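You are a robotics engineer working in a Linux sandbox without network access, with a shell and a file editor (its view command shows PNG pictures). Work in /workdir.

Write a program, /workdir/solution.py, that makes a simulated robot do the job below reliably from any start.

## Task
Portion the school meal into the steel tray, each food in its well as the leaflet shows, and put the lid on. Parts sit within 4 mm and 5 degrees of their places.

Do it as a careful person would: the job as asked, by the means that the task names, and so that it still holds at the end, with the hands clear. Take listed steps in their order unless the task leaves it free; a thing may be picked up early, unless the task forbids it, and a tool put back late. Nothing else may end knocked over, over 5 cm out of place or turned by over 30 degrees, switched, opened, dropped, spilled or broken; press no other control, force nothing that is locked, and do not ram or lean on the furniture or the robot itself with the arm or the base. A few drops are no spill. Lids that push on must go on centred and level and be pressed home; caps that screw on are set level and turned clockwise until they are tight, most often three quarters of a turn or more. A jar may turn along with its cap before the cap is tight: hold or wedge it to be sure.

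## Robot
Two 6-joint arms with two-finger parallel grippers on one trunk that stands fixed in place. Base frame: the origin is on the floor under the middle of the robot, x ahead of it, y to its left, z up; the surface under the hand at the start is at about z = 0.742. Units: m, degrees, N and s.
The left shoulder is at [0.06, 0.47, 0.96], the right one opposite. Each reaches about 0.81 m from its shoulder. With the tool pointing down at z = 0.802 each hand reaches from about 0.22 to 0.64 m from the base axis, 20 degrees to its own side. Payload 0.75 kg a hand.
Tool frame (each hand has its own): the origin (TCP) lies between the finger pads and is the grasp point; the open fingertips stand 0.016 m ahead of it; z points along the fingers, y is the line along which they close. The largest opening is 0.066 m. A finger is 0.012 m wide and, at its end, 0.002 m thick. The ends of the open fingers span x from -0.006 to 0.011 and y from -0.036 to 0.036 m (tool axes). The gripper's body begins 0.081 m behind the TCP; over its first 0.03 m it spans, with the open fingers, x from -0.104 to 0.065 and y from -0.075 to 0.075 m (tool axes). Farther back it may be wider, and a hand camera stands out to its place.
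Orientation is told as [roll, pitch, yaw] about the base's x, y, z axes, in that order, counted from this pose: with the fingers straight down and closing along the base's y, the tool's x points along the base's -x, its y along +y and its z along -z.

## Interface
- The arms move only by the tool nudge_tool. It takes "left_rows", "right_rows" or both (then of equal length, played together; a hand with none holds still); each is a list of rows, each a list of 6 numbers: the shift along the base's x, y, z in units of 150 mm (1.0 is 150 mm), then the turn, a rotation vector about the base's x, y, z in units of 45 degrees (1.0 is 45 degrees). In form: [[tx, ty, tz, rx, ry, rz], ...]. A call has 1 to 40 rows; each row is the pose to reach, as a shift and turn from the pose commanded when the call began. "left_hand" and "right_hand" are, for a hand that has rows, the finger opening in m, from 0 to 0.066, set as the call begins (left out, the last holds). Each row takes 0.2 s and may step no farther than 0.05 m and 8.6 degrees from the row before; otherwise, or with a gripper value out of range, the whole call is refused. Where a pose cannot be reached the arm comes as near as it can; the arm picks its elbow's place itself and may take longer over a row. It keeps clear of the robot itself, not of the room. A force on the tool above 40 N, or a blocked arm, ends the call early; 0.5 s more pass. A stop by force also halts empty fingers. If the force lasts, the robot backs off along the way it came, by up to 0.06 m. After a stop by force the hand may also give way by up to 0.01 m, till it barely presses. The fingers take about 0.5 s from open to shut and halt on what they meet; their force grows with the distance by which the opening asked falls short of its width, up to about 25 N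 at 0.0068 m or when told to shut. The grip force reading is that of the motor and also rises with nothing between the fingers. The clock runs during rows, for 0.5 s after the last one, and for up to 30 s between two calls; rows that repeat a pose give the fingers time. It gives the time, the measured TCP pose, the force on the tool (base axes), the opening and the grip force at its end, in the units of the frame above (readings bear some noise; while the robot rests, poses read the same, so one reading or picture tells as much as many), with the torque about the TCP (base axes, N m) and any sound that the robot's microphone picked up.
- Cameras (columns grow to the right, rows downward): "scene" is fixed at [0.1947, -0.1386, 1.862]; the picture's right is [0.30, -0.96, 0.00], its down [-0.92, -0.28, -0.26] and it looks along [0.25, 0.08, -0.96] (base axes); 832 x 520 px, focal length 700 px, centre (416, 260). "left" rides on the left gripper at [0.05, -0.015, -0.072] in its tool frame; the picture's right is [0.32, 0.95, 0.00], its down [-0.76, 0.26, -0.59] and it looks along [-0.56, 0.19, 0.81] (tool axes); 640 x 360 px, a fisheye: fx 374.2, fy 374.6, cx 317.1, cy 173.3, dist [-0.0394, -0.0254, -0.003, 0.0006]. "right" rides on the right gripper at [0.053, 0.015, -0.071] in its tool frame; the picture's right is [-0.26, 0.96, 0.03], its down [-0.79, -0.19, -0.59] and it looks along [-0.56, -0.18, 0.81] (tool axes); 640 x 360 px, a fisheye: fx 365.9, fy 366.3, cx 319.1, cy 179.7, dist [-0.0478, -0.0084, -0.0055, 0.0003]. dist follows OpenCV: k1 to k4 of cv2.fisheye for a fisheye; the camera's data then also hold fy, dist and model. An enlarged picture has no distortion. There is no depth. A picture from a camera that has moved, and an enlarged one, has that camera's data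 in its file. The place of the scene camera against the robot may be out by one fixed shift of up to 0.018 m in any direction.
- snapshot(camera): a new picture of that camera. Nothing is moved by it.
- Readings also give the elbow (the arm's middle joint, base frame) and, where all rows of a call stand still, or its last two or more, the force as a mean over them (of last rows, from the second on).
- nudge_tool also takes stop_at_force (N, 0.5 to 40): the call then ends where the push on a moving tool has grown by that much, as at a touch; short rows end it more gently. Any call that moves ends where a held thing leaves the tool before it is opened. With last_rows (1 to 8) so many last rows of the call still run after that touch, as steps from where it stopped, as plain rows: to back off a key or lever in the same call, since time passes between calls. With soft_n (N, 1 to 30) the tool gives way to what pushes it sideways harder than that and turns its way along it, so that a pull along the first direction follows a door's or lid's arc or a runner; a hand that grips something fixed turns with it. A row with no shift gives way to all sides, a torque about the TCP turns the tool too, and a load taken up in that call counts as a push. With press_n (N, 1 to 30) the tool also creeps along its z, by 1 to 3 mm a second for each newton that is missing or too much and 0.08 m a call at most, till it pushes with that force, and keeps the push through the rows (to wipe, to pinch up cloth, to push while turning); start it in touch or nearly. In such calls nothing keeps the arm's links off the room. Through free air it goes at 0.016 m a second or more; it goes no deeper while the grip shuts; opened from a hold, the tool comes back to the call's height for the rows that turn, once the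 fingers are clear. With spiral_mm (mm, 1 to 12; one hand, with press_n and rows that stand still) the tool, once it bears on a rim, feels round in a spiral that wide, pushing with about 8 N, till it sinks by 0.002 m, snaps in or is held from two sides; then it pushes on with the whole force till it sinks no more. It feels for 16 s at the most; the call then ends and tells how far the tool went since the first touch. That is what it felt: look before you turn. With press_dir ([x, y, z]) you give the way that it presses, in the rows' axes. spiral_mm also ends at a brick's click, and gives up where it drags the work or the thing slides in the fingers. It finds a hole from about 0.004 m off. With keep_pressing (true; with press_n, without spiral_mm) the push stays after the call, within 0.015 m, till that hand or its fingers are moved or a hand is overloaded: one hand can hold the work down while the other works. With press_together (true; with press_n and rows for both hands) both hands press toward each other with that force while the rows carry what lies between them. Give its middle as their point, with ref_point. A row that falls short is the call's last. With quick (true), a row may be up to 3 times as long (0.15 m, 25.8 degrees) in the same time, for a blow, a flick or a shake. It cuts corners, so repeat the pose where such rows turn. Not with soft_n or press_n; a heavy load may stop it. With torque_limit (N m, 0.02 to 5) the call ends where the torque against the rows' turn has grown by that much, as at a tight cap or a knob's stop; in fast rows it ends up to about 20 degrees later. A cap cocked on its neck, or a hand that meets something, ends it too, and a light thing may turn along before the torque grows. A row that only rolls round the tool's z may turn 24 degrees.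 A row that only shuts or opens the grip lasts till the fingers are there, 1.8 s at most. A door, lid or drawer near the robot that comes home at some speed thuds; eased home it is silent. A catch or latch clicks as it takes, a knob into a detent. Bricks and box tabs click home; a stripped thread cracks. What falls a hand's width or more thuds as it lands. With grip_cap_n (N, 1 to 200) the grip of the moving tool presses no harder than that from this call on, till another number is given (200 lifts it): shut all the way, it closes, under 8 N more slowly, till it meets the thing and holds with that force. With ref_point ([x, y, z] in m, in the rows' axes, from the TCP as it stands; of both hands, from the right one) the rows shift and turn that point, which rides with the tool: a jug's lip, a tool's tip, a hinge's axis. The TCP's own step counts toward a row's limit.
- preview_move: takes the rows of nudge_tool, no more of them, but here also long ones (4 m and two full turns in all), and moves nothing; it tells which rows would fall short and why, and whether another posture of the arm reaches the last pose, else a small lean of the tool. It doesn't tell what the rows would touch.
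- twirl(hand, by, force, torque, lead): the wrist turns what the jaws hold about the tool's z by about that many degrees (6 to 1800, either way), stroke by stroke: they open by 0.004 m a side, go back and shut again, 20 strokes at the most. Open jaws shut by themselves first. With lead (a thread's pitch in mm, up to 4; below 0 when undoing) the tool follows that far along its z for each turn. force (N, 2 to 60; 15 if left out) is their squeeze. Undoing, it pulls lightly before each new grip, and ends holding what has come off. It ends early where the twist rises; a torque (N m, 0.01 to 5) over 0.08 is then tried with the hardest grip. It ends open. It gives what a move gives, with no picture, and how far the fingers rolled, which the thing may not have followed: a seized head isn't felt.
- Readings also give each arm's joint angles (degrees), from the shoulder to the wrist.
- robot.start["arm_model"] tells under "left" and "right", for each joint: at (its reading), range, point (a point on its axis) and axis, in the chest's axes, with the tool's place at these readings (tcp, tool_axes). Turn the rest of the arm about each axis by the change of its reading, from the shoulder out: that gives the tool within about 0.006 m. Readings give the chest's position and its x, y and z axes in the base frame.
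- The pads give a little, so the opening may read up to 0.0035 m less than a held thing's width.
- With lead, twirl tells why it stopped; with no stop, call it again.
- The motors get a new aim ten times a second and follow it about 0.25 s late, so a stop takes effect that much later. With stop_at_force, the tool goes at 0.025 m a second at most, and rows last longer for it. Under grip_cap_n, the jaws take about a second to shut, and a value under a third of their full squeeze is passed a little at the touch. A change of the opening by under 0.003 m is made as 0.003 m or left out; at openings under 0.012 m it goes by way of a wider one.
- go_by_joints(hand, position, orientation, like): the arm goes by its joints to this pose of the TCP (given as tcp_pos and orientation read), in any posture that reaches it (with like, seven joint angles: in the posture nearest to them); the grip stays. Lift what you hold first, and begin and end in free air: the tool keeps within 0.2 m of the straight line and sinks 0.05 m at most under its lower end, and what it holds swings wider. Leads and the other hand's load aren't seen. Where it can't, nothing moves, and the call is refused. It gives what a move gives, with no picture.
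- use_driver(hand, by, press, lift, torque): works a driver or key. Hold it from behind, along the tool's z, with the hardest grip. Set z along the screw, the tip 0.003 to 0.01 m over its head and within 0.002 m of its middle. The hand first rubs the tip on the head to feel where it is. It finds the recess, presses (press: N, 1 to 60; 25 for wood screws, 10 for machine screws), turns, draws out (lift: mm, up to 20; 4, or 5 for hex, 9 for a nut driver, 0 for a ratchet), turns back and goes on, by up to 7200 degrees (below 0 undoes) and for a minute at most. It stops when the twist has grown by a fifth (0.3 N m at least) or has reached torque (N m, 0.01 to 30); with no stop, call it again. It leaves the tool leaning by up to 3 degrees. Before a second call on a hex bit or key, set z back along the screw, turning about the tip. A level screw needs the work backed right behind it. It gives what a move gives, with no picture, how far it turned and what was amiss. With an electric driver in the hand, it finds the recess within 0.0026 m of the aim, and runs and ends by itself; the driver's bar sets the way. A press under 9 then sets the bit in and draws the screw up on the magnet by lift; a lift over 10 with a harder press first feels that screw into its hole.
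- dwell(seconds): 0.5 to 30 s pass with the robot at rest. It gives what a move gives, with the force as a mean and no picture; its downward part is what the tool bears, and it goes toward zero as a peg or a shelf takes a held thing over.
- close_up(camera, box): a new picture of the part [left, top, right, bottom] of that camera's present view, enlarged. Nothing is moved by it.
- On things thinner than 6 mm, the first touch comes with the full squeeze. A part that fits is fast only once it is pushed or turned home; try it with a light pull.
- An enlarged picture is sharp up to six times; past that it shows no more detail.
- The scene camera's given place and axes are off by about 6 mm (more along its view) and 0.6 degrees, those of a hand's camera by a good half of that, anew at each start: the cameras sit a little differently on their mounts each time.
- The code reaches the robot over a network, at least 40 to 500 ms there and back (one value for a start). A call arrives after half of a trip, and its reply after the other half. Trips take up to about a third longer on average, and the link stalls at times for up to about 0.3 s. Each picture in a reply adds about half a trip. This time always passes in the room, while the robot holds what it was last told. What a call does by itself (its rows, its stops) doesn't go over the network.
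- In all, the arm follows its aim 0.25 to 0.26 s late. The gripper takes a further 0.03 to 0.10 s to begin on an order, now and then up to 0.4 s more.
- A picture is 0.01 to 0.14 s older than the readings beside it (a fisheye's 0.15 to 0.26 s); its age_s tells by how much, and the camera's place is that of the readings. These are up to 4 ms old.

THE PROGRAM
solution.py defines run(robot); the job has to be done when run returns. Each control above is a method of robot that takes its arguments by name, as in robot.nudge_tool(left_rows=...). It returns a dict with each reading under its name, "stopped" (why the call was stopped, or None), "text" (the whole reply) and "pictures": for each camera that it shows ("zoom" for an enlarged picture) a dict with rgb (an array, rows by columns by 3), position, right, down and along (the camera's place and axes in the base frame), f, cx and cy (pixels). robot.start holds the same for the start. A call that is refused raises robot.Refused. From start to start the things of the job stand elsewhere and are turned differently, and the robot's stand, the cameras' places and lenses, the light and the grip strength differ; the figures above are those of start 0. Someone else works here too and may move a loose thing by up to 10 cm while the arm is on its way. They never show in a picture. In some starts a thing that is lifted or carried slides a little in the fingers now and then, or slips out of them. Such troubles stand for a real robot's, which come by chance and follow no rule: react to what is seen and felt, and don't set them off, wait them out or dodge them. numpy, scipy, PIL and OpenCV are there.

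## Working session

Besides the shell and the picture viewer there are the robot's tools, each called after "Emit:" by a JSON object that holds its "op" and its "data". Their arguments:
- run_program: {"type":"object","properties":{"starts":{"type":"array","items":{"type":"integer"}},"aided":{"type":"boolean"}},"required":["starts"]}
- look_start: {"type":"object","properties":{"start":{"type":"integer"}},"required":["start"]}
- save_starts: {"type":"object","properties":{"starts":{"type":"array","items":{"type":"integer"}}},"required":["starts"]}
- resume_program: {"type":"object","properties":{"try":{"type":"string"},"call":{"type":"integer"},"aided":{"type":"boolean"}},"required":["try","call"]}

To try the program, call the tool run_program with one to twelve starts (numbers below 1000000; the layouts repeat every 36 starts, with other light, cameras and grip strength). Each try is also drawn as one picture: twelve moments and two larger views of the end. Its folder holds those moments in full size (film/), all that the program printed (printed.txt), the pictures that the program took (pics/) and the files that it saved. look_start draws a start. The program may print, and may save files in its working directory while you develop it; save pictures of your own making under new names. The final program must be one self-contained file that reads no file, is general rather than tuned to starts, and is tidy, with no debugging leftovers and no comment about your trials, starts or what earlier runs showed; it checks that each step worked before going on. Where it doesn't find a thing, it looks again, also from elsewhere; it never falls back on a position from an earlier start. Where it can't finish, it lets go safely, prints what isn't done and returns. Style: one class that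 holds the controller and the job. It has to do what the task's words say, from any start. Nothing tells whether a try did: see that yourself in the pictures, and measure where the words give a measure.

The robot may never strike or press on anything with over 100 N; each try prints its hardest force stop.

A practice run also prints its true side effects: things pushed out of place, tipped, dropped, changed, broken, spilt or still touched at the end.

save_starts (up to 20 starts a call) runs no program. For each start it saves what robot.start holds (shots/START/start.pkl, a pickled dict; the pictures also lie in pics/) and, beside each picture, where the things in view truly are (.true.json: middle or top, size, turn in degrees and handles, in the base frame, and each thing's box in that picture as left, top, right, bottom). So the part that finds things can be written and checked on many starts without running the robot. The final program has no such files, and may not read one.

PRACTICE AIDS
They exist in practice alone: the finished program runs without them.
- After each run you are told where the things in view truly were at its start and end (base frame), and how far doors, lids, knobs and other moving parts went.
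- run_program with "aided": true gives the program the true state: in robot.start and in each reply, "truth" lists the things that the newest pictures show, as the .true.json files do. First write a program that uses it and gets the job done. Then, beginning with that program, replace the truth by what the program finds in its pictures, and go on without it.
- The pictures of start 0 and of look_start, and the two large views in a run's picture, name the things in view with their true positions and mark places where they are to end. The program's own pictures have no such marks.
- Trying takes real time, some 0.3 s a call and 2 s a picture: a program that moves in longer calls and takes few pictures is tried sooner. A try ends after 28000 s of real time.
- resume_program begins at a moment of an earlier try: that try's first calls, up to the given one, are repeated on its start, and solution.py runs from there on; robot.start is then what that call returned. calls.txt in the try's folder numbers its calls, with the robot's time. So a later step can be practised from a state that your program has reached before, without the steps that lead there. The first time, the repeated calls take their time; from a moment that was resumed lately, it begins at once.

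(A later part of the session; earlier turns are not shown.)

```bash
cd /workdir && cat src/c_plan.py src/d_class.py
```

```text
# ---------------------------------------------------------------------------------- planning

# The leaflet's steps in their order: each food with the place of its foot in the tray.
MENU = [('rice', 52, -42.6, 0), ('rice', 5.1, -42.6, 0), ('rice', 98.8, -42.6, 0),
        ('corn', -85.3, 49.4, 0), ('drumstick', 88.5, 48.4, 0),
        ('melon', -80.3, -41.8, 0), ('tempeh', 0.9, 49.4, 0), ('tempeh', 0.9, 49.4, 16)]
# The holds on each food: where the pads bear (x and z), the hand's yaw, the width, and a cost.
HOLDS = {'rice': [(0, 20, 0, 45.5, 0)], 'corn': [(0, 21, 0, 47, 0)],
         'tempeh': [(0, 9.5, 0, 38.5, 0), (0, 12, 0, 38.5, 14)],
         'drumstick': [(x, z, yaw, 45, cost) for x, z, cost in ((-14, 15.5, 0), (-14, 16.5, 8), (-9, 18, 24))
                       for yaw in (0, 180)],
         'melon': [(-1.5, 14.5, yaw, 42.5, 0) for yaw in (0, 180)]
         + [(-1.5, 14.5, yaw, 58.5, 12) for yaw in (90, 270)]}
GENTLE, EMPTY = 5, 0.02  # the grip on food in newtons; the opening under which none is held
MAP_CORNER, MAP_CELLS = np.array([-0.2, -1.2]), (1300, 2100)  # the map has cells of 1 mm
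MARGINS = (-5, -2, 0, 1, 2, 4, 7)
CROWDING = np.array([np.inf, 140, 45, 25, 15, 8, 3, 0])  # cost by the number of margins that are kept
AWKWARD = 60  # the cost of a move above which it pays to shift other things first
# The shifts and turns by which a vessel may slide; the small ones lie closer together.
SLIDES, TRAY_TURNS = 0.07 * np.sinh(np.linspace(-1.9, 1.9, 31)), 33 * np.sinh(np.linspace(-2, 2, 27))
PAN_TURNS = np.arange(-24, 25, 8)
TRUNK = np.transpose(grid((-0.2, 0.188), (-0.6, 0.6), [0.87]))
# The lid is taken from the side, one finger over and one under it.
SIDEWAYS = turn('y', 90) @ turn('z', 90)
BITE, DROOP, SKIRT, OVERSHOOT = 0.046, 4.0, 0.006, 0.005
# Styles of taking and leaving the lid: the hand's pitch when open and when shut, and for leaving
# also the fingertip's height over the rim in millimetres.
TAKING = np.array([[18, 8], [30, 14], [42, 20]])
LEAVING = np.array([[20, 13, 11], [28, 15, 12], [30, 19, 21]])


def cheapest(ways):
    return min(ways, key=lambda way: way.cost, default=SimpleNamespace(cost=np.inf))


def hand_points(opening):
    """Points on the fingers, and a little outside the gripper's rail, housing, camera and wrist."""
    depths = np.r_[0:0.051:0.005, 0.06, 0.075]
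    blocks = [((-0.033, 0.033), np.linspace(-0.08, 0.08, 5), (-0.093, -0.135)),
              ((-0.13, -0.1, -0.065), (-0.04, 0.04), (-0.1, -0.17)),
              ((0.05, 0.08), (-0.04, 0.04), (-0.07, -0.12)),
              ((-0.04, 0.04), (-0.04, 0.04), (-0.2, -0.25))]
    return np.vstack([finger_points(opening, side, depths) for side in (-1, 1)]
                     + [np.transpose(grid(*block)) for block in blocks])


def food_grips(food):
    """Hand poses on a food, in rows that are alike by its symmetry, with each row's width and cost."""
    leans = np.arange(-108, 109, 6) if fallen(food) else np.arange(-48, 49, 6)
    hold, lean, cant = grid(range(len(HOLDS[food.kind])), leans, (-6, 0, 6))
    x, z, yaw, width, cost = np.array(HOLDS[food.kind])[hold].T
    size = food.scale / 1000
    grips = (level(x * size, 0, z * size, yaw) @ TOOL_DOWN @ turn('x', cant) @ turn('y', lean)
             @ shift(z=0.0055))
    return (turn('z', np.arange(0, 360, PERIOD[food.kind])) @ grips[:, None], size * width[:, None],
            cost + np.minimum((lean / 10) ** 2 + (lean / 24) ** 4, 45) + 3 * np.abs(cant))


def vessel_grips(vessel):
    """Hand poses that pinch the tray's rim or dividers, or the pan's wall, and their costs."""
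    if vessel.kind == 'tray':
        spots = np.array([(x, DIVIDER, 0) for x in (0, 0.02, 0.075, 0.1)]
                         + [(x, 0.045, 90) for x in (-0.137, -0.0447, 0.0447, 0.137)]
                         + [(x, -0.044, 90) for x in (-0.137, 0.137)]
                         + [(0, 0.098, 0), (0, -0.098, 0)])
        height, cant = RIM - 0.016, 0
    else:
        along = np.linspace(-0.1, 0.1, 7)
        spots = np.array([spot for a in along for s in (-1, 1)
                          for spot in ((a * 1.15, s * 0.134, 90 + 90 * s), (s * 0.149, a, 90 * s))])
        height, cant = 0.01, 20
    spot, flip, lean = grid(range(len(spots)), (0, 180), np.arange(-40, 41, 10))
    x, y, yaw = spots[spot].T
    return (level(x * vessel.scale, y * vessel.scale, height * vessel.scale, yaw) @ turn('x', cant)
            @ TOOL_DOWN @ turn('y', lean) @ turn('z', flip)), (lean / 10) ** 2


def lid_grips(lid):
    """Ways to take the lid, each with a frame on its edge whose x points inward."""
    side, along, heading, roll = grid((0, 90, 180, 270), np.linspace(-0.1, 0.1, 11),
                                      np.arange(-45, 46, 15), (0, 180))
    depth, length = half_size(lid)[np.array([side // 90 % 2, 1 - side // 90 % 2])]
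    lever = along * np.cos(np.radians(heading)) + depth * np.sin(np.radians(heading))
    return [SimpleNamespace(edge=turn('z', side[i]) @ shift(-depth[i], along[i]), across=2 * depth[i],
                            heading=heading[i], roll=roll[i],
                            cost=(heading[i] / 8) ** 2 + (lever[i] / 0.012) ** 2)
            for i in np.flatnonzero((np.abs(lever) < 0.07) & (np.abs(along) < length - 0.045))]


def at_edge(grip, x, z, pitch, opening=WIDE):
    """The hand's pose in the frame of the lid's edge, with its lower fingertip at x and z."""
    return (turn('z', grip.heading) @ shift(x, 0, z) @ turn('y', pitch) @ shift(z=opening / 2)
            @ SIDEWAYS @ turn('z', grip.roll))


def taking_lid(grip, style):
    """Hand poses in the lid's frame: before its edge, under it, and bearing it."""
    slope, _ = np.radians(style)
    return grip.edge @ at_edge(
        grip, np.array([-0.03, BITE * np.cos(slope), BITE]),
        np.array([-0.01, -0.004 - BITE * np.sin(slope), 0.0028 * style[1] - 0.014]), style[[0, 0, 1]])


def holding_lid(grip):
    """The pose of the shut hand in the lid's frame."""
    return grip.edge @ at_edge(grip, BITE, 0.004, -DROOP, 0.009)


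def hinged(grip, style):
    """The lid's pose relative to its seat, when it leans on the rim opposite the grip."""
    hinge = grip.edge @ shift(grip.across - 0.005, 0, SKIRT)
    return shift(z=-0.004) @ hinge @ turn('y', style[1] + DROOP) @ inv(hinge)


def leaving_lid(grip, style):
    """Hand poses in the frame of the lid's seat: holding it hinged up, lowered, at its edge, and clear.

    The hand style down only at the end, since the lid would slide inward on a steep finger."""
    finger = at_edge(grip, 0.02, SKIRT + style[2] / 1000, np.maximum(style[0], [0, 0, 36]))
    return np.array([hinged(grip, style) @ holding_lid(grip),
                     *grip.edge @ shift(np.array([0, -0.024, -0.055])) @ finger])


def underside(thing, part=1.0):
    """Points all over a thing's foot."""
    x, y = grid(*[np.linspace(-part, part, int(h / 0.012) + 2) * h for h in half_size(thing)[:2]])
    return carry(thing.pose, np.c_[x, y, 0 * x])


def rim_of(vessel):
    """Points round a vessel, in its own frame."""
    foot = carry(inv(vessel.pose), underside(vessel))
    sides = np.sum(np.abs(foot[:, :2]) > 0.99 * half_size(vessel)[:2], 1, keepdims=True)
    return (foot * np.where(sides == 2, 0.96, 1))[sides[:, 0] > 0]


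def stretch(hand, wrists, spare=0.0):
    """The cost of having the wrist at these points; infinite where it can't also rise from there."""
    span = spare + np.maximum(*[norm(wrists + [0, 0, up] - SHOULDER[hand], axis=-1) for up in (0, 0.06)])
    roomy = norm((wrists - SHOULDER[hand])[..., :2], axis=-1) > 0.15 + spare
    return np.where(roomy & (span < 0.6), 600 * np.maximum(span - 0.589, 0), np.inf)


def wrist_of(poses):
    return (poses @ inv(TIP) @ shift(z=-WRIST))[..., :3, 3]


def cells(points):
    index = np.clip((points[..., :2] - MAP_CORNER) * 1000 + 0.5, 0, np.subtract(MAP_CELLS, 1))
    return tuple(np.moveaxis(index.astype(np.int32), -1, 0))


def paint(chart, points, value):
    cv2.fillConvexPoly(chart, cv2.convexHull(np.c_[cells(points)[::-1]]), value)


def grown(chart, cell_count):
    """A map with its high parts widened, or narrowed for a count below zero."""
    brush = cv2.getStructuringElement(cv2.MORPH_ELLIPSE, (2 * abs(cell_count) + 1,) * 2)
    return (cv2.dilate if cell_count > 0 else cv2.erode)(chart, brush)


def relief(table, things):
    """A map of heights in millimetres, with these things standing on a table of that height."""
    chart = np.full(MAP_CELLS, table, np.int16)
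    for thing in things:
        layers = [body(thing)]
        for depth in np.linspace(0, 1, 10) if thing.kind in ('tray', 'pan') else ():
            if thing.kind == 'tray':
                inset, z = 1000 * WELL_TAPER * depth, 1000 * (RIM + (WELL_FLOOR - RIM) * depth)
                hollows = [ring(a - inset, b - inset, r - inset, z, x, y) for a, b, r, x, y in WELLS]
            else:
                inset, z = 6 + 14 * depth, 1000 * (PAN_RIM + (PAN_FLOOR - PAN_RIM) * depth)
                hollows = [ring(160 - inset, 145 - inset, 29 - inset, z)]
            layers += [carry(thing.pose, hollow * thing.scale) for hollow in hollows]
        for points in layers:
            paint(chart, points, int(1000 * points[:, 2].max()))
    return chart


def crowding(charts, poses, openings):
    """The cost of each hand pose by how close it comes to things, given a map for each margin."""
    shut, spread = hand_points(0), hand_points(1) - hand_points(0)
    costs = np.zeros(len(poses))
    for part in np.array_split(np.arange(len(poses)), len(poses) // 2000 + 1):
        points = carry(poses[part], shut + spread * openings[part, None, None])
        where, heights = cells(points), 1000 * points[..., 2]
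        costs[part] = CROWDING[sum(np.all(heights > chart[where], -1) for chart in charts)]
    return costs


def map_table(views, height, things):
    """Maps of the table top and of the ground's height, on which all unknown things count as tall."""
    half = np.array(MAP_CELLS) / 2000
    plan = plan_view([without(view, things) for view in views], (*MAP_CORNER + half, height), half,
                     0.005)
    known = np.zeros(MAP_CELLS, np.uint8)
    for thing in things:
        paint(known, body(thing), 1)
    green = cv2.resize(evidence(plan, 'table'), MAP_CELLS[::-1])
    parts = ndimage.label(grown(grown((green > 0.6).astype(np.uint8) | grown(known, 25), -15), 15))[0]
    top = np.zeros(MAP_CELLS, np.uint8)
    bare = (parts == parts[cells(things[0].pose[:3, 3])]) & (green > 0.6)
    cv2.fillConvexPoly(top, cv2.convexHull(cv2.findNonZero(bare.astype(np.uint8))), 1)
    behind = np.maximum.accumulate(top) & (np.arange(MAP_CELLS[1]) > cells(SHOULDER['right'])[1])
    clutter = grown(grown((top | behind) & (green < 0.35) & (grown(known, 15) == 0), -25), 33)
    ground = int(1000 * height) + 300 * clutter.astype(np.int16)
    paint(ground, TRUNK, int(1000 * TRUNK[0, 2]))
    return top, ground

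class MealPacker:
    """Controller and job. A step that can't be done raises RuntimeError."""

    def __init__(self, robot):
        self.robot = robot
        self.reading = robot.start
        self.errors = np.zeros(len(ERROR_SIZE))
        self.aim = {hand: self.read_tcp(hand) for hand in HANDS}
        self.bias = {hand: np.zeros(6) for hand in HANDS}
        self.mount = {hand: inv(self.aim[hand]) @ self.stated_pose(robot.start['pictures'][hand])
                      for hand in HANDS}
        self.gain = {camera: np.ones(3) for camera in HANDS + ('scene',)}
        eye = robot.start['pictures']['scene']['position']  # an arm on its side keeps out of its view
        self.parking = {hand: PARKED_BACK if eye[1] / SHOULDER[hand][1] > 1.35 else PARKED
                        for hand in HANDS}
        self.tray = self.pan = self.pan_home = self.lid = None
        self.table_top = self.ground = self.charts = self.skyline = None
        self.foods = []
        self.held = dict.fromkeys(HANDS)  # the thing in each hand, with its pose in the hand's frame
        self.errand, self.mishaps = (None, None), []  # hand and posture: last aimed at, and troubled

    # -------------------------------------------------------------------------------- moving

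    def read_tcp(self, hand):
        spin = Rotation.from_euler('xyz', self.reading[hand + '_orientation'], degrees=True)
        return frame(self.reading[hand + '_tcp_pos'], spin) @ TOOL_DOWN

    def flipped(self, hand):
        return self.reading[hand + '_joint angles'][5] < 0

    def joints(self, hand):
        return inverse(hand, self.read_tcp(hand), self.flipped(hand))

    def gap(self, hand):
        return self.reading[hand + '_finger_gap']

    def arm_errors(self, hand):
        """An arm's joint offsets, the move that sets its base right, and its camera's displacement."""
        offsets, base, camera = self.errors[:-6].reshape(2, 3, 6)[HANDS.index(hand)]
        return offsets, displaced(shift(*SHOULDER[hand]), base) @ shift(*-SHOULDER[hand]), camera

    def pose(self, hand, joints=None):
        """Where the hand truly is, now or at these joint readings."""
        offsets, base, _ = self.arm_errors(hand)
        joints = self.joints(hand) if joints is None else joints
        return base @ forward(hand, joints + offsets) @ TIP

    def joints_for(self, hand, pose, flipped=False):
        offsets, base, _ = self.arm_errors(hand)
        return inverse(hand, inv(base) @ pose @ inv(TIP), flipped, 0.6035) - offsets

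    def jump(self, hand, joints):
        """Goes to a posture by the joints, after which the commanded pose is known exactly."""
        tcp = forward(hand, joints)
        angles = Rotation.from_matrix((tcp @ TOOL_DOWN)[:3, :3]).as_euler('xyz', degrees=True)
        self.reading = self.robot.go_by_joints(
            hand=hand, position=tcp[:3, 3].tolist(), orientation=angles.tolist(),
            like=np.insert(joints, 2, 0).tolist())
        self.aim[hand] = tcp

    def send(self, hand, aims, opening=None, hold=0, **options):
        """Commands these TCP poses in turn and holds the last for so many rows."""
        path, last = [], self.aim[hand]
        for aim in aims:
            step = difference(last, aim)
            path += between(last, aim, int(max(norm(step[:3]) / 0.048, norm(step[3:]) / 8.2)) + 1)
            last = aim
        path += [last] * hold
        if opening is not None:
            options[hand + '_hand'] = float(np.clip(opening, 0, WIDE))
        for first in range(0, len(path), 40):
            part = path[first:first + 40]
            rows = [difference(self.aim[hand], p) / np.repeat([0.15, 45], 3) for p in part]
            options[hand + '_rows'] = np.array(rows).tolist()
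            self.reading = self.robot.nudge_tool(**options)
            self.aim[hand] = part[-1]
            if self.reading['stopped'] or 'out of reach' in self.reading['text']:
                self.aim[hand] = self.read_tcp(hand)
                raise RuntimeError(self.reading['stopped'] or f'the {hand} arm fell short')
< truncated lines 292-318 >
...e, aims = np.zeros(6), []
        for before, joints in zip(path, path[1:]):
            side = np.clip(side + (joints - before) / 0.1, -1, 1)
            sag, friction = joint_lag(joints)
            aims.append(joints + sag + side * friction)
        aims += [aims[-1], path[-1] + sag]
        self.send(hand, forward(hand, aims + self.bias[hand]), hold=hold, **options)

    def settle(self, hand, goal, within=0.001, tries=5, **options):
        """Glides to a pose in free air and corrects till the readings agree with it.

        Height counts for less than place, and small corrections are left to the wrist."""
        aim, weights, bias = goal, np.array([1, 1, 0.5]), self.bias[hand]
        for _ in range(tries):
            self.glide(hand, aim, **options)
            pose = self.pose(hand)
            error = difference(pose, goal)
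            size = max(norm(weights * error[:3]), norm(error[3:]) / 1800)
            if size > 0.012:
                raise RuntimeError(f'the {hand} hand did not arrive')
            miss = self.joints_for(hand, aim, self.flipped(hand)) - self.joints(hand)
            self.bias[hand] = np.clip(self.bias[hand] + 0.25 * miss, bias - 0.3, bias + 0.3)
            if size < within:
                break
            lever = pose[:3, 3] - wrist_of(pose)
            left = lever / weights ** 2 * (lever @ error[:3]) / np.sum((lever / weights) ** 2)
            spin = np.degrees(np.cross(lever, error[:3] - left)) + lever * (lever @ error[3:])
            swivel = np.r_[error[:3] - left, spin / (lever @ lever)]
            by_wrist = norm(weights * left) < 0.8 * within and norm(swivel[3:] - error[3:]) < 1.2
            aim = displaced(pose, swivel) if by_wrist else goal
        self.tally.append((_ + 1, *error)) #DEV

    def raised(self, poses, load=None, margin=0.018):
        """A row of hand poses, lifted into an arch that clears everything on the map."""
        points = carry(poses, np.vstack([hand_points(WIDE)] + ([underside(load)] if load else [])))
        below = self.skyline[cells(points)] / 1000
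        heights = poses[:, 2, 3] + np.maximum(below + margin - points[..., 2], 0).max(1)
        heights = np.minimum(np.maximum.accumulate(heights), np.maximum.accumulate(heights[::-1])[::-1])
        return shift(z=heights - poses[:, 2, 3]) @ poses

    def arch(self, hand, end, margin=0.018):
        """Poses that lead over everything on the map to a posture, or to just above it."""
        start = self.joints(hand)
        count = int(np.abs(end - start) @ [0.3, 0.2, 0.2, 0.1, 0.1, 0.13]) + 2
        return self.raised(self.pose(hand, np.linspace(start, end, count)), self.held[hand], margin)

    def travel(self, hand, goal, margin=0.018, flipped=False, **options):
        """Goes over everything on the map to a pose, or to the lowest clear place above it.

        Where the wrist can't turn on the way, it is turned high above the table."""
        end = self.joints_for(hand, goal, flipped)
        self.errand = hand, end
        poses = self.arch(hand, end, margin)
        if flipped != self.flipped(hand) or self.track(hand, poses, 0.035) is None:
            self.glide(hand, *self.arch(hand, np.r_[ALOFT[:3], self.joints(hand)[3:]]), step=0.035)
            if flipped != self.flipped(hand):
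                side = np.array([1, 1, 1, 1, -1, 1])
                self.swing(hand, ALOFT if flipped else ALOFT * side)
                self.jump(hand, ALOFT * side if flipped else ALOFT)
            self.swing(hand, np.r_[ALOFT[:3], end[3:]], hold=1)
            poses = self.arch(hand, end, margin)
        self.glide(hand, *poses, step=0.035, hold=2, **options)

    def wariness(self, hand, joints):
        """A cost for postures like those that have led to trouble."""
        return sum(12 * (np.abs(joints - posture).max(-1) < 15)
                   for which, posture in self.mishaps if which == hand)

    def set_fingers(self, hand, opening, hold=3, **options):
        self.send(hand, [], opening, hold, **options)

    def parked(self, hand):
        return np.abs(self.joints(hand) - self.parking[hand]).max() < 5

    def park(self, hand):
        if not self.parked(hand):
            self.travel(hand, self.pose(hand, self.parking[hand]), margin=0.04)

    # ------------------------------------------------------------------------------- cameras

    @staticmethod
    def stated_pose(picture):
        axes = np.c_[picture['right'], picture['down'], picture['along']]
        return frame(picture['position'], Rotation.from_matrix(axes))

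    def camera_on_hand(self, hand):
        return inv(TIP) @ displaced(self.mount[hand], self.arm_errors(hand)[2])

    def camera_pose(self, view):
        if view.camera == 'scene':
            return displaced(view.stated, self.errors[-6:])
        return self.pose(view.camera, view.joints) @ self.camera_on_hand(view.camera)

    def limbs(self, hand):
        """Convex bodies round the fingers, gripper, forearm and upper arm."""
        points = hand_points(self.gap(hand))
        fingers = (points[:, 2] > -0.08) & (np.abs(points[:, 0]) < 0.04)
        cube = np.transpose(grid(*[(-0.04, 0.04)] * 3))
        wrist, elbow = wrist_of(self.pose(hand)) + cube, self.reading[hand + '_elbow'] + cube
        return [carry(self.pose(hand), points[fingers]), carry(self.pose(hand), points[~fingers]),
                np.r_[wrist, elbow], np.r_[elbow, SHOULDER[hand] + cube]]

    def picture(self, camera, middle=(0, -0.3), half=1.1):
        """An enlarged picture of a window that is given in tangents from the camera's axis."""
        lens = self.robot.start['pictures'][camera]
        size = np.array(np.shape(lens['rgb'])[1::-1])
        aspect = size[1] / size[0] if camera == 'scene' else 0.02
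        corners = np.array(middle) + np.outer([-half, half], [1, aspect])
        if camera != 'scene':
            tangent = norm(corners, axis=1, keepdims=True)
            corners *= np.arctan(tangent) / tangent
        box = np.sort([lens['cx'], lens['cy']] + lens['f'] * corners, 0)
        extent = np.clip(box[1] - box[0], 24, size)
        first = np.clip(box.mean(0) - extent / 2, 0, size - extent)
        reply = self.robot.close_up(camera=camera, box=[int(b) for b in (*first, *first + extent)])
        shot = reply['pictures']['zoom']
        view = SimpleNamespace(camera=camera, raw=np.asarray(shot['rgb'], np.uint8),
                               stated=self.stated_pose(shot), focal=shot['f'],
                               centre=np.array([shot['cx'], shot['cy']]) - 0.5)
        if camera == 'scene':
            view.limbs = self.limbs('left') + self.limbs('right')
        else:
            view.opening = self.gap(camera)
            view.joints = inverse(camera, view.stated @ inv(self.mount[camera]),
                                  self.flipped(camera))
        return self.develop(view)

    def develop(self, view):
        """Gives a picture its true pose and colours, and a mask that leaves the robot out."""
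        view.pose = self.camera_pose(view)
        view.rgb = (view.raw * self.gain[view.camera]).astype(np.float32)
        view.mask = np.ones(view.raw.shape[:2], np.uint8)
        if view.camera == 'scene':
            for limb in view.limbs:
                blank_out(view, limb)
        else:
            view.hand_pose = self.pose(view.camera, view.joints)
            for side in (-1, 1):
                finger = finger_points(view.opening, side, (0, 0.07, 0.085))
                blank_out(view, carry(view.hand_pose, finger))
            view.mask = cv2.erode(view.mask, np.ones((3, 3)), iterations=int(view.focal / 70))
        return view

    def look(self, camera, target, radius):
        """A picture centred on a point, showing about that radius round it."""
        if camera == 'scene':
            eye = displaced(self.stated_pose(self.robot.start['pictures'][camera]), self.errors[-6:])
        else:
            eye = self.pose(camera) @ self.camera_on_hand(camera)
        x, y, z = carry(inv(eye), np.array([target]))[0]
        if camera == 'scene':
            return self.picture(camera, (x / z, y / z), 1.6 * radius / z)
        above = max(-y / z - 0.47, 0)  # a window's middle can't lie above the fisheye's picture
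        return self.picture(camera, (x / z, y / z + above), min(1.1 * (radius / z + above), 1.2))

    def viewpoint(self, hand, target, height, unlike=None):
        """Joint angles that show a point to the hand's camera, beside the fingers and from above."""
        bearing = np.degrees(np.arctan2(*(target - SHOULDER[hand])[1::-1]))
        slant, yaw = grid((0, 12, 24, 36, 48), np.arange(-180, 180, 15))
        poses = (level(*target, bearing) @ turn('y', -slant) @ level(0, 0, height, yaw)
                 @ TOOL_DOWN @ turn('y', 6) @ shift(*-self.camera_on_hand(hand)[:3, 3]))
        joints = self.joints_for(hand, poses)
        cost = slant + 0.1 * np.abs(joints[:, 3]) + 0.03 * np.abs(joints[:, 5])
        cost += 0.05 * np.abs(joints - self.joints(hand)).max(1) + self.wariness(hand, joints)
        if unlike is not None:
            cost += 40 * (np.abs(joints[:, 5] - unlike[5]) < 70)
        usable = (in_range(joints, 3) & (joints[:, 2] > 29) & (joints[:, 4] > 15)
                  & (np.abs(joints[:, 3]) < 100))
        if not usable.any():
            raise RuntimeError(f'the {hand} hand finds no place to look from')
        return joints[np.argmin(np.where(usable, cost, np.inf))]

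    def overlook(self, hand, target, radius, height=0.36, unlike=None, aside=0.0):
        self.park(OTHER[hand])
        joints = self.viewpoint(hand, target + aside, height, unlike)
        self.travel(hand, self.pose(hand, joints), margin=0.04)
        return self.look(hand, target, radius)

    def inspect(self, hand, target, radius, apart=0.0):
        """Two pictures from above with the hand turned between them, and one by the scene camera."""
        aside = np.cross(target - SHOULDER[hand], [0, 0, 1])
        aside *= apart / 2 / norm(aside)
        first = self.overlook(hand, target, radius, aside=aside)
        second = self.overlook(hand, target, radius, unlike=first.joints, aside=-aside)
        self.park(hand)
        return [first, second, self.look('scene', target, radius)]

    def scene_pictures(self):
        """The scene camera's whole view, in four enlarged quarters."""
        lens = self.robot.start['pictures']['scene']
        field = np.array([lens['cx'], lens['cy']]) / lens['f']
        return [self.picture('scene', field * quarter, 0.55 * field[0])
                for quarter in product((-0.45, 0.45), repeat=2)]

    # --------------------------------------------------------------------------- calibration

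    def calibrate(self):
        """Finds the errors of arms and cameras from features that many pictures have in common."""
        for hand in HANDS:
            self.jump(hand, self.joints(hand))
            self.swing(hand, self.parking[hand])
        views = self.scene_pictures()
        for hand in HANDS:
            for joints in CALIBRATION_POSTURES:
                self.swing(hand, joints, hold=3, opening=WIDE)
                views.append(self.picture(hand))
            self.swing(hand, self.parking[hand])
        self.solve_errors(views)
        self.balance_colours(views)
        return views

    def solve_errors(self, views):
        matches = self.match_features(views)
        for scale in (0.1, 0.05, 0.03, 0.02, 0.01, 0.006, 0.004, 0.003, 0.002, 0.002, 0.002):
            now, miss, slopes = self.errors, self.ray_misses(views, matches), []
            for nudge in np.diag(ERROR_SIZE):
                self.errors = now + 0.01 * nudge
                slopes.append((self.ray_misses(views, matches) - miss) / 0.01)
            weighted = np.array(slopes) / ((0.002 + scale / 2) * (1 + (miss / scale) ** 2)) ** 2
            step = np.linalg.solve(weighted @ np.transpose(slopes) + np.eye(len(now)),
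                                   weighted @ miss + now / ERROR_SIZE)
            self.errors = now - step * ERROR_SIZE
        if np.sum(np.abs(self.ray_misses(views, matches)) < 0.002) < 300:
            raise RuntimeError('the cameras could not be calibrated')

    def balance_colours(self, views):
        """Makes the fingers grey in the hands' pictures, and the scene's colours agree with these."""
        for hand in HANDS:
            fingers = np.vstack([v.raw[v.mask == 0][::20] for v in views if v.camera == hand]) + 1.0
            self.gain[hand] = 1 / np.median(fingers / fingers.mean(1, keepdims=True), 0)
        self.gain['scene'] = np.ones(3)
        plan = plan_view([self.develop(view) for view in views], *WORK_AREA, 0.01)
        tints, seen = [], True
        for cameras in (HANDS, ('scene',)):
            total = sum(rgb * trust[..., None] for (rgb, trust), view in zip(plan.layers, views)
                        if view.camera in cameras) + 1e-3
            tints.append(total / total.mean(2, keepdims=True))
            seen = seen & (total.min(2) > 10)
        self.gain['scene'] = np.median((tints[0] / tints[1])[seen], 0)
        for view in views:
            self.develop(view)

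    @staticmethod
    def match_features(views):
        """Rows of two view numbers and the two rays under which they show the same feature."""
        sift = cv2.SIFT_create(1800, contrastThreshold=0.02, enable_precise_upscale=True)
        found, matches = {}, []
        for i, view in enumerate(views):
            spots, codes = sift.detectAndCompute(cv2.cvtColor(view.raw, cv2.COLOR_RGB2GRAY),
                                                 view.mask)
            if len(spots) > 10:
                found[i] = (rays(view, np.array([spot.pt for spot in spots])),
                            np.sqrt(codes / codes.sum(1, keepdims=True)))
        for i, j in combinations(found, 2):
            if norm(views[i].pose[:3, 3] - views[j].pose[:3, 3]) < 0.03:
                continue
            apart = 1 - found[i][1] @ found[j][1].T
            nearest = apart.argmin(1)
            best, second = np.partition(apart, 1, axis=1)[:, :2].T
            good = (apart.argmin(0)[nearest] == np.arange(len(best))) & (best < 0.64 * second)
            matches.append(np.c_[np.tile([i, j], (good.sum(), 1)), found[i][0][good],
                                 found[j][0][nearest[good]]])
        return np.vstack(matches)

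    def ray_misses(self, views, matches):
        """The angle, in radians, by which each pair of matched rays fails to meet."""
        poses = np.array([self.camera_pose(view) for view in views])
        first, second = poses[matches[:, :2].T.astype(int)]
        a = np.einsum('nij,nj->ni', first[:, :3, :3], matches[:, 2:5])
        b = np.einsum('nij,nj->ni', second[:, :3, :3], matches[:, 5:8])
        baseline = second[:, :3, 3] - first[:, :3, 3]
        across_a, across_b = np.cross(baseline, a), np.cross(baseline, b)
        return np.sum(across_a * b, 1) / np.sqrt(np.sum(across_a ** 2 + across_b ** 2, 1))
```

```bash
cd /workdir && sed -n 78,112p src/d_class.py; cat src/e_job.py
```

```text
            if self.reading['stopped'] or 'out of reach' in self.reading['text']:
                self.aim[hand] = self.read_tcp(hand)
                raise RuntimeError(self.reading['stopped'] or f'the {hand} arm fell short')

    def swing(self, hand, joints, **options):
        """Moves through free air, all joints turning evenly."""
        start = inverse(hand, self.aim[hand], self.flipped(hand))
        end = joints + joint_lag(joints)[0] + self.bias[hand]
        poses = forward(hand, np.linspace(start, end, 21))
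        steps = np.array([difference(a, b) for a, b in zip(poses, poses[1:])])
        longest = max(norm(steps[:, :3], axis=1).max() / 0.046, norm(steps[:, 3:], axis=1).max() / 8)
        self.send(hand, forward(hand, np.linspace(start, end, int(20 * longest) + 2)[1:]), **options)

    def track(self, hand, goals, step):
        """Joint angles along straight lines through the goals; None if the arm can't follow them."""
        poses = [self.pose(hand)]
        for goal in goals:
            change = difference(poses[-1], goal)
            count = int(max(norm(change[:3]), norm(change[3:]) / 300) / step) + 1
            poses += between(poses[-1], goal, count)
        path = self.joints_for(hand, np.array(poses), self.flipped(hand))
        steady = np.abs(np.diff(path, axis=0)).max() < 40
        return path if steady and in_range(path, -JOINT_RESERVE).all() else None

    def glide(self, hand, *goals, step=0.012, hold=1, **options):
        """Moves in straight lines through the goals, leading each joint by its lag on the way."""
        path = self.track(hand, goals, step)
        if path is None:
            raise RuntimeError(f'the {hand} arm has no way to its goal')
        side, aims = np.zeros(6), []
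        for before, joints in zip(path, path[1:]):
            side = np.clip(side + (joints - before) / 0.1, -1, 1)
            sag, friction = joint_lag(joints)
            aims.append(joints + sag + side * friction)
        aims += [aims[-1], path[-1] + sag]

    # ------------------------------------------------------------------------- keeping track

    def chart(self, *left_out):
        """Maps all things but these."""
        things = [self.pan, self.tray] + sorted(self.foods + [self.lid], key=lambda t: t.pose[2, 3])
        chart = relief(self.ground.min(), [thing for thing in things if thing not in left_out])
        self.charts = [grown(np.maximum(chart, self.ground), margin) for margin in MARGINS]
        self.skyline = np.maximum(grown(chart, 18), grown(self.ground, -8))

    def find_vessels(self, views, table=None):
        """Finds lid, tray and pan anywhere on a table of that height, if known, and maps the table."""
        (x, y, z), half = WORK_AREA
        middle, unsure = np.array([x, y, table or z]), 0 if table else 0.01
        lid = locate('lid', [1], views, middle + [0, 0, LID_FOOT], half, (unsure + 0.002, 0.03))
        pan = locate('pan', [0.95, 1.04], views, middle, half, (unsure, 0.04))
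        tray = lid and locate('tray', [lid.scale], views, middle, half, (unsure, 0.02), [lid])
        if not (tray and pan):
            raise RuntimeError('tray, lid and pan were not all found')
        self.lid, self.pan, self.tray = lid, pan, tray
        self.table_top, self.ground = map_table(views, tray.pose[2, 3], [tray, pan, lid])
        self.chart()
        self.say('vessels', *[x for t in (tray, pan, lid) for x in (t.pose[2, 3], t.scale)]) #DEV

    def relocate(self, vessel, pose):
        """Notes a vessel's new pose; the food in it has gone along."""
        spin = yaw_of(inv(vessel.pose) @ pose)
        pose = pose @ turn('z', wrap(spin, PERIOD[vessel.kind]) - spin)
        for food in self.foods:
            if vessel is not self.lid and lies_in(food, vessel):
                food.pose = pose @ inv(vessel.pose) @ food.pose
        vessel.pose = pose
        self.chart()

    def confirm(self, vessel, views=None, hidden_by=(), within=0.005):
        """Makes sure that a vessel has not been moved; gives its pose as the pictures show it.

        The test eases with each mishap, lest a poor view should halt the job for good."""
        views = views or [self.look('scene', middle_of(vessel), 0.21)]
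        seen = fit(vessel, views, (0.004, 0.004, 0.002, 0, 0, 1.5, 0), 0.008,
                   [*hidden_by, self.lid] if vessel is self.tray else hidden_by)
        self.note(vessel, seen, views) #DEV
        moved = norm((body(seen) - body(vessel))[:, :2], axis=1).mean()
        ease = 1 + len(self.mishaps) / 4
        if seen.seen > 0.15 and (seen.match < 0.3 + 0.2 / ease or moved > within * ease):
            raise RuntimeError(f'the {vessel.kind} is no longer where it was')
        return seen.pose

    def refind(self, hand, vessel):
        """Measures a vessel afresh, near its last place or else anywhere; gives the pictures."""
        cover = [self.lid] if vessel is self.tray else []
        unsure = (0.003 if vessel is self.lid else 0, 0)
        for _ in range(3):
            views = self.inspect(hand, middle_of(vessel), 0.23)
            foot = vessel.pose[:3, 3]
            enough = 0.33 if vessel is self.lid and lies_in(vessel, self.tray) else 0.52
            found = (locate(vessel.kind, [vessel.scale], views, foot, (0.3, 0.3), unsure, cover, enough)
                     or locate(vessel.kind, [vessel.scale], views + self.scene_pictures(),
                               (*WORK_AREA[0][:2], foot[2]), WORK_AREA[1], unsure, cover))
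            if found:
                self.note(vessel, found, None) #DEV
                self.relocate(vessel, found.pose)
                if norm(found.pose[:3, 3] - foot) < 0.04:
                    return views
        raise RuntimeError(f'the {vessel.kind} was not found')

    def measure(self, food, views, reach=0.006, spread=(0.003, 0.003, 0.0007, 0, 0, 4, 0)):
        """A food as these pictures show it, near its last known pose."""
        def in_front(other, eye):
            return distance(other, food) > 0.03 and norm(middle_of(other) - eye) < norm(middle_of(food) - eye)
        views = [without(view, [f for f in self.foods if in_front(f, view.pose[:3, 3])])
                 for view in views]
        turns = PERIOD[food.kind] > 15 or fallen(food)
        seen = fit(food, views, np.multiply(spread, [1, 1, 1, 1, 1, turns, 1]), reach)
        self.note(food, seen, views) #DEV
        return seen

    def check_served(self, hand, foods):
        """Measures the tray and these foods in it, and forgets those that aren't there.

        What doesn't lie as expected is looked at from a second side as well."""
        doubtful, posture = [(food, []) for food in foods if not self.covered(food)], None
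        while doubtful:
            first = posture is None
            view = self.overlook(hand, middle_of(self.tray), 0.2, 0.33, posture)
            posture, tray = view.joints, self.confirm(self.tray, [view], within=0.008)
            if first:
                self.relocate(self.tray, shift(z=self.tray.pose[2, 3] - tray[2, 3]) @ tray)
            pending, doubtful = doubtful, []
            for food, views in pending:
                views.append(self.look(hand, middle_of(food), 0.08))
                views[-1].pose = self.tray.pose @ inv(tray) @ views[-1].pose
                seen = self.measure(food, views, spread=(0.003, 0.003, 0, 0, 0, 4, 0))
                there = (seen.match > (FAINT if food.kind == 'rice' else RECOGNISED) and seen.seen > 0.5
                         and off_colour(seen, views) < 42)
                if first and not (there and misfit(seen, food.pose) < 0.55):
                    doubtful.append((food, views))
                elif there:
                    food.pose = seen.pose
                else:
                    self.foods.remove(food)

    def covered(self, food):
        return any(distance(other, food) < 0.05 and body(other)[:, 2].min() > middle_of(food)[2]
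                   for other in self.foods)

    def missing(self):
        kinds = Counter(kind for kind, *_ in MENU) - Counter(food.kind for food in self.foods)
        return list(kinds.elements())

    def find_in_pan(self):
        """Finds the pan and its food afresh. If someone has moved the pan, its home moves along."""
        self.foods = [food for food in self.foods if not lies_in(food, self.pan)]
        before, views = self.pan.pose, self.refind('left', self.pan)
        if norm((self.pan.pose - before)[:3, 3]) > 0.03:
            self.pan_home = self.pan.pose @ inv(before) @ self.pan_home
        found = find_foods(self.missing(), self.tray.scale, views,
                           self.pan.pose[:3, 3] + [0, 0, PAN_FLOOR], (0.19, 0.19))
        self.foods += [food for food in found if lies_in(food, self.pan) and food.match > 0.7]
        self.say('found', *['%s %.2f' % (f.kind[:4], f.match) for f in found]) #DEV
        self.find_strays()

    def find_strays(self):
        self.chart()
        for kind in self.missing():
            self.foods.append(self.find_stray(kind))
            self.chart()

    def find_stray(self, kind):
        """Looks all over the table for a food that has fallen or been moved, however it lies."""
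        table = self.tray.pose[2, 3]
        views = [without(view, self.foods + [self.lid]) for view in self.scene_pictures()]
        spots = patches(kind, views, (*WORK_AREA[0][:2], table + 0.035), WORK_AREA[1])
        spots = [spot for spot in spots if self.table_top[cells(spot)] and self.ground[cells(spot)] == self.ground.min()]
        for spot in spots[:7]:
            hand = min(HANDS, key=lambda hand: norm(spot - SHOULDER[hand]))
            views = [without(view, self.foods) for view in self.inspect(hand, spot, 0.09, 0.13)]
            for point in patches(kind, views, spot, (0.04, 0.04), np.arange(-0.02, 0.03, 0.008))[:2]:
                food = tumbled(kind, self.tray.scale, views, point, table)
                self.note(food, food, views) #DEV
                self.say('stray', spot, 'tilt', np.degrees(np.arccos(min(food.pose[2, 2], 1))), off_colour(food, views)) #DEV
                if food.match > 0.66 and food.seen > 1.5 and off_colour(food, views) < 35:
                    return food
        raise RuntimeError(f'the {kind} was not found')

    def survey(self):
        """Finds the vessels and all the food afresh."""
        served = [food for food in self.foods if lies_in(food, self.tray)]
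        self.foods = list(served)
        self.refind('right', self.lid)
        self.refind('right', self.tray)
        self.find_in_pan()
        self.check_served('right', served)
        self.find_strays()

    # ----------------------------------------------------------------------- planning the food

    def place_of(self, course):
        _, x, y, z = MENU[course]
        return self.tray.pose @ shift(*np.array([x, y, z + 1000 * WELL_FLOOR]) * self.tray.scale / 1000)

    def effort(self, hand, poses, openings, flipped=False):
        """The cost of each hand pose, by the arm's posture and by nearness to things on the map."""
        joints = self.joints_for(hand, poses, flipped)
        cost = stretch(hand, wrist_of(inv(self.arm_errors(hand)[1]) @ poses)) + np.abs(joints[..., 5]) / 200
        able = np.isfinite(cost) & in_range(joints) & (np.abs(joints[..., 4]) > 10)
        cost[able] += crowding(self.charts, poses[able], np.broadcast_to(openings, able.shape)[able])
        return np.where(able, cost + self.wariness(hand, joints), np.inf)

    def transfers(self, hand, food, start, ends):
        """The best way to take a food from a pose to each of several others."""
        grips, widths, cost = food_grips(food)
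        openings = widths + 0.005
        taking = cost[:, None] + self.effort(hand, start @ grips, openings)
        rows = np.argsort(taking.min(1))[:70]
        putting = self.effort(hand, np.array(ends)[:, None, None] @ grips[rows], openings[rows])
        ways = []
        for end, costs in zip(ends, putting + taking[rows].min(1)[:, None]):
            row, last = np.unravel_index(costs.argmin(), costs.shape)
            grip = grips[rows[row], taking[rows[row]].argmin()]
            ways.append(SimpleNamespace(hand=hand, food=food, cost=costs.min(), grip=grip,
                                        width=widths[rows[row], 0],
                                        goal=end @ grips[rows[row], last] @ inv(grip)))
        return ways

    def free_places(self, food):
        """Poses on the pan's floor where a food has room."""
        x, y, yaw = grid(*[np.arange(-0.14, 0.14, 0.007)] * 2, np.arange(0, PERIOD[food.kind], 15))
        poses = self.pan.pose @ level(x, y, PAN_FLOOR, yaw)
        points = carry(inv(food.pose), body(food)).astype(np.float32)
        edge = carry(poses, 1.1 * points[cv2.convexHull(points[:, :2].copy(), returnPoints=False).ravel()])
        return poses[np.all(np.abs(self.charts[-2][cells(edge)] - 1000 * poses[0, 2, 3]) < 1.5, 1)]

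    def plan_move(self, food, place):
        """The next transfer that brings a food to its place: directly, or to a spot in the pan
        from which the right hand can fetch it."""
        self.chart(food)
        ways = [self.transfers(hand, food, food.pose, [place])[0] for hand in HANDS]
        free = self.free_places(food)
        left, right = (norm(free[:, :2, 3] - SHOULDER[hand][:2], axis=1) for hand in HANDS)
        for hand, remote in zip(HANDS, (np.maximum(left - 0.03, right), np.abs(right - 0.56))):
            if cheapest(ways).cost > (12 if hand == 'left' else AWKWARD):
                handiest = np.argsort(remote)[:40 * PERIOD[food.kind] // 15]
                stops = free[handiest[::max(PERIOD[food.kind] // 51, 1)]]
                for way, onward in zip(self.transfers(hand, food, food.pose, stops),
                                       self.transfers('right', food, place, stops)):
                    way.cost = (0.5 if hand == 'left' else 1) * way.cost + onward.cost + 12
                    ways.append(way)
        return cheapest(ways)

    def plan_room(self, wanted, place):
        """The transfer that best clears another food out of the way of one of those wanted."""
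        foods, ways = self.foods, []
        for other in [food for food in foods if lies_in(food, self.pan)]:
            self.foods = [food for food in foods if food is not other]
            then = cheapest([self.plan_move(food, place) for food in wanted if food is not other])
            self.foods = foods
            if np.isfinite(then.cost):
                self.chart(other)
                ends = self.free_places(other)
                room = np.min([norm((ends - pose)[:, :3, 3], axis=1) for pose in
                               [then.goal, other.pose] + [food.pose for food in foods]], 0)
                for way in self.transfers('left', other, other.pose, ends[np.argsort(-room)[:400:5]]):
                    way.cost = 0.3 * way.cost + then.cost + 15
                    ways.append(way)
        return cheapest(ways)

    def plan_turning(self, food, place):
        """The transfer that lays a fallen food in the pan so that it can be set upright from there."""
        self.chart(food)
        start, free = food.pose, self.free_places(food)
        lying = shift(*-middle_of(food)[:2], -body(food)[:, 2].min()) @ start
        spots = free[np.argsort(norm(free[:, :3, 3] - SHOULDER['left'], axis=1))[::len(free) // 5 + 1]]
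        ends = (spots[:, None] @ turn('z', np.arange(0, 360, 60)) @ lying).reshape(-1, 4, 4)
        ways = list(map(cheapest, zip(*[self.transfers(hand, food, start, ends) for hand in HANDS])))
        for way in ways:
            food.pose = way.goal
            way.cost += self.plan_move(food, place).cost if np.isfinite(way.cost) else 0
        food.pose = start
        return cheapest(ways)

    # ------------------------------------------------------------------------ moving the food

    def gripped(self, hand, reach, spread):
        """Sees how the held food lies in the hand; tells whether it is there."""
        held = self.held[hand]
        view = self.look(hand, carry(self.pose(hand), middle_of(held))[0], 0.07)
        seen = self.measure(thing_at(held.kind, view.hand_pose @ held.pose, held.scale), [view], reach,
                            spread)
        if seen.match > RECOGNISED:
            held.pose = inv(view.hand_pose) @ seen.pose
        return seen.match > RECOGNISED

    def pick(self, way):
        hand, food = way.hand, way.food
        self.chart()
        self.park(OTHER[hand])
        self.travel(hand, food.pose @ way.grip, opening=WIDE)
        self.foods.remove(food)
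        seen = self.measure(food, [self.look(hand, middle_of(food), 0.07)], 0.008)
        if seen.match < RECOGNISED:
            raise RuntimeError(f'the {food.kind} is no longer where it was')
        food.pose = seen.pose
        self.chart()
        grip = food.pose @ way.grip
        openings = np.minimum(way.width + np.array([0.014, 0.011, 0.008, 0.005]), WIDE)
        costs = np.minimum(crowding(self.charts, np.array([grip] * 4), openings), [400, 300, 200, 100])
        across = food.pose[:3, :2] @ way.grip[:2, 1]
        opening = openings[np.argmin(costs + [0, 3, 9, 25])]
        above = shift(*-0.04 * across[2] * across[:2], self.pose(hand)[2, 3] - grip[2, 3] - 0.012)
        self.settle(hand, above @ grip, 0.0015, opening=opening)
        for lower in (0.0003, 0.001, 0.0015):  # a grip that is too high would slip off a round flank
            if self.gap(hand) < opening - 0.003:
                self.set_fingers(hand, opening)
            self.settle(hand, shift(z=-lower) @ grip)
            self.set_fingers(hand, 0, hold=7, grip_cap_n=GENTLE)
            self.say('shut', way.width, self.gap(hand), self.reading[hand + '_grip_force'], difference(grip, self.pose(hand))) #DEV
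            if self.pose(hand)[2, 3] < grip[2, 3] + 0.0018:
                break
        if abs(self.gap(hand) - way.width) > 0.01:
            raise RuntimeError(f'the {food.kind} is not between the fingers')
        held = self.held[hand] = thing_at(food.kind, inv(self.pose(hand)) @ food.pose, food.scale)
        held.pose = shift(y=-middle_of(held)[1]) @ held.pose
        self.gripped(hand, 0.004, (0.001, 0.001, 0.0003, 0, 0, 2, 0))

    def carry_over(self, hand, goal):
        """Brings the held food over its goal, and makes sure of the vessel and of the hold."""
        held = self.held[hand]
        self.travel(hand, goal @ inv(held.pose))
        vessel = self.tray if lies_in(thing_at(held.kind, goal), self.tray) else self.pan
        self.confirm(vessel, [self.look('scene', middle_of(vessel), 0.21), self.picture(hand)],
                     [thing_at(held.kind, self.pose(hand) @ held.pose, held.scale)])
        spread = np.array([1, 1, 1, 700, 700, 1200, 0]) / 3
        if self.gap(hand) < EMPTY or not any(self.gripped(hand, r, r * spread) for r in (0.006, 0.02)):
            raise RuntimeError(f'the {held.kind} has slipped')

    def set_down(self, hand, goal):
        """Lowers the held food onto its goal and leaves it there."""
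        held = self.held[hand]
        pose = shift(z=0.001) @ goal @ inv(held.pose)
        self.settle(hand, shift(z=self.pose(hand)[2, 3] - pose[2, 3] - 0.012) @ pose, 0.0015)
        self.settle(hand, shift(z=0.01) @ pose, 0.0012)
        self.settle(hand, pose, 0.0008)
        self.say('down', difference(pose, self.pose(hand))) #DEV
        self.held[hand] = None
        for wider in (0.0032, 0.0038):
            self.set_fingers(hand, self.gap(hand) + wider, hold=2)
        self.foods.append(thing_at(held.kind, goal, held.scale))
        self.chart()
        self.glide(hand, shift(z=0.055) @ pose)
        self.set_fingers(hand, WIDE)

    def transfer(self, way):
        """Moves a food as planned and sees how it lies; if that fails, it goes back where it was."""
        self.say('==', way.food.kind, way.hand, way.cost, 'lean %.0f' % np.degrees(np.arccos(-way.grip[2, 2]))) #DEV
        hand = way.hand
        self.pick(way)
        try:
            self.carry_over(hand, way.goal)
            self.set_down(hand, way.goal)
        except RuntimeError:
            self.reading = self.robot.dwell(seconds=1)
            if self.held[hand] and abs(self.gap(hand) - way.width) < 0.01:
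                self.travel(hand, way.food.pose @ inv(self.held[hand].pose))
                self.set_down(hand, way.food.pose)
            raise
        food = self.foods[-1]
        if lies_in(food, self.tray):
            self.check_served(hand, [f for f in self.foods if distance(f, food) < 0.06])
        else:
            seen = self.measure(food, [self.look(hand, middle_of(food), 0.08)])
            food.pose = seen.pose
            if seen.match < RECOGNISED:
                self.foods.remove(food)
        if self.missing():
            raise RuntimeError(f'the {self.missing()[0]} does not lie as it was put')
```

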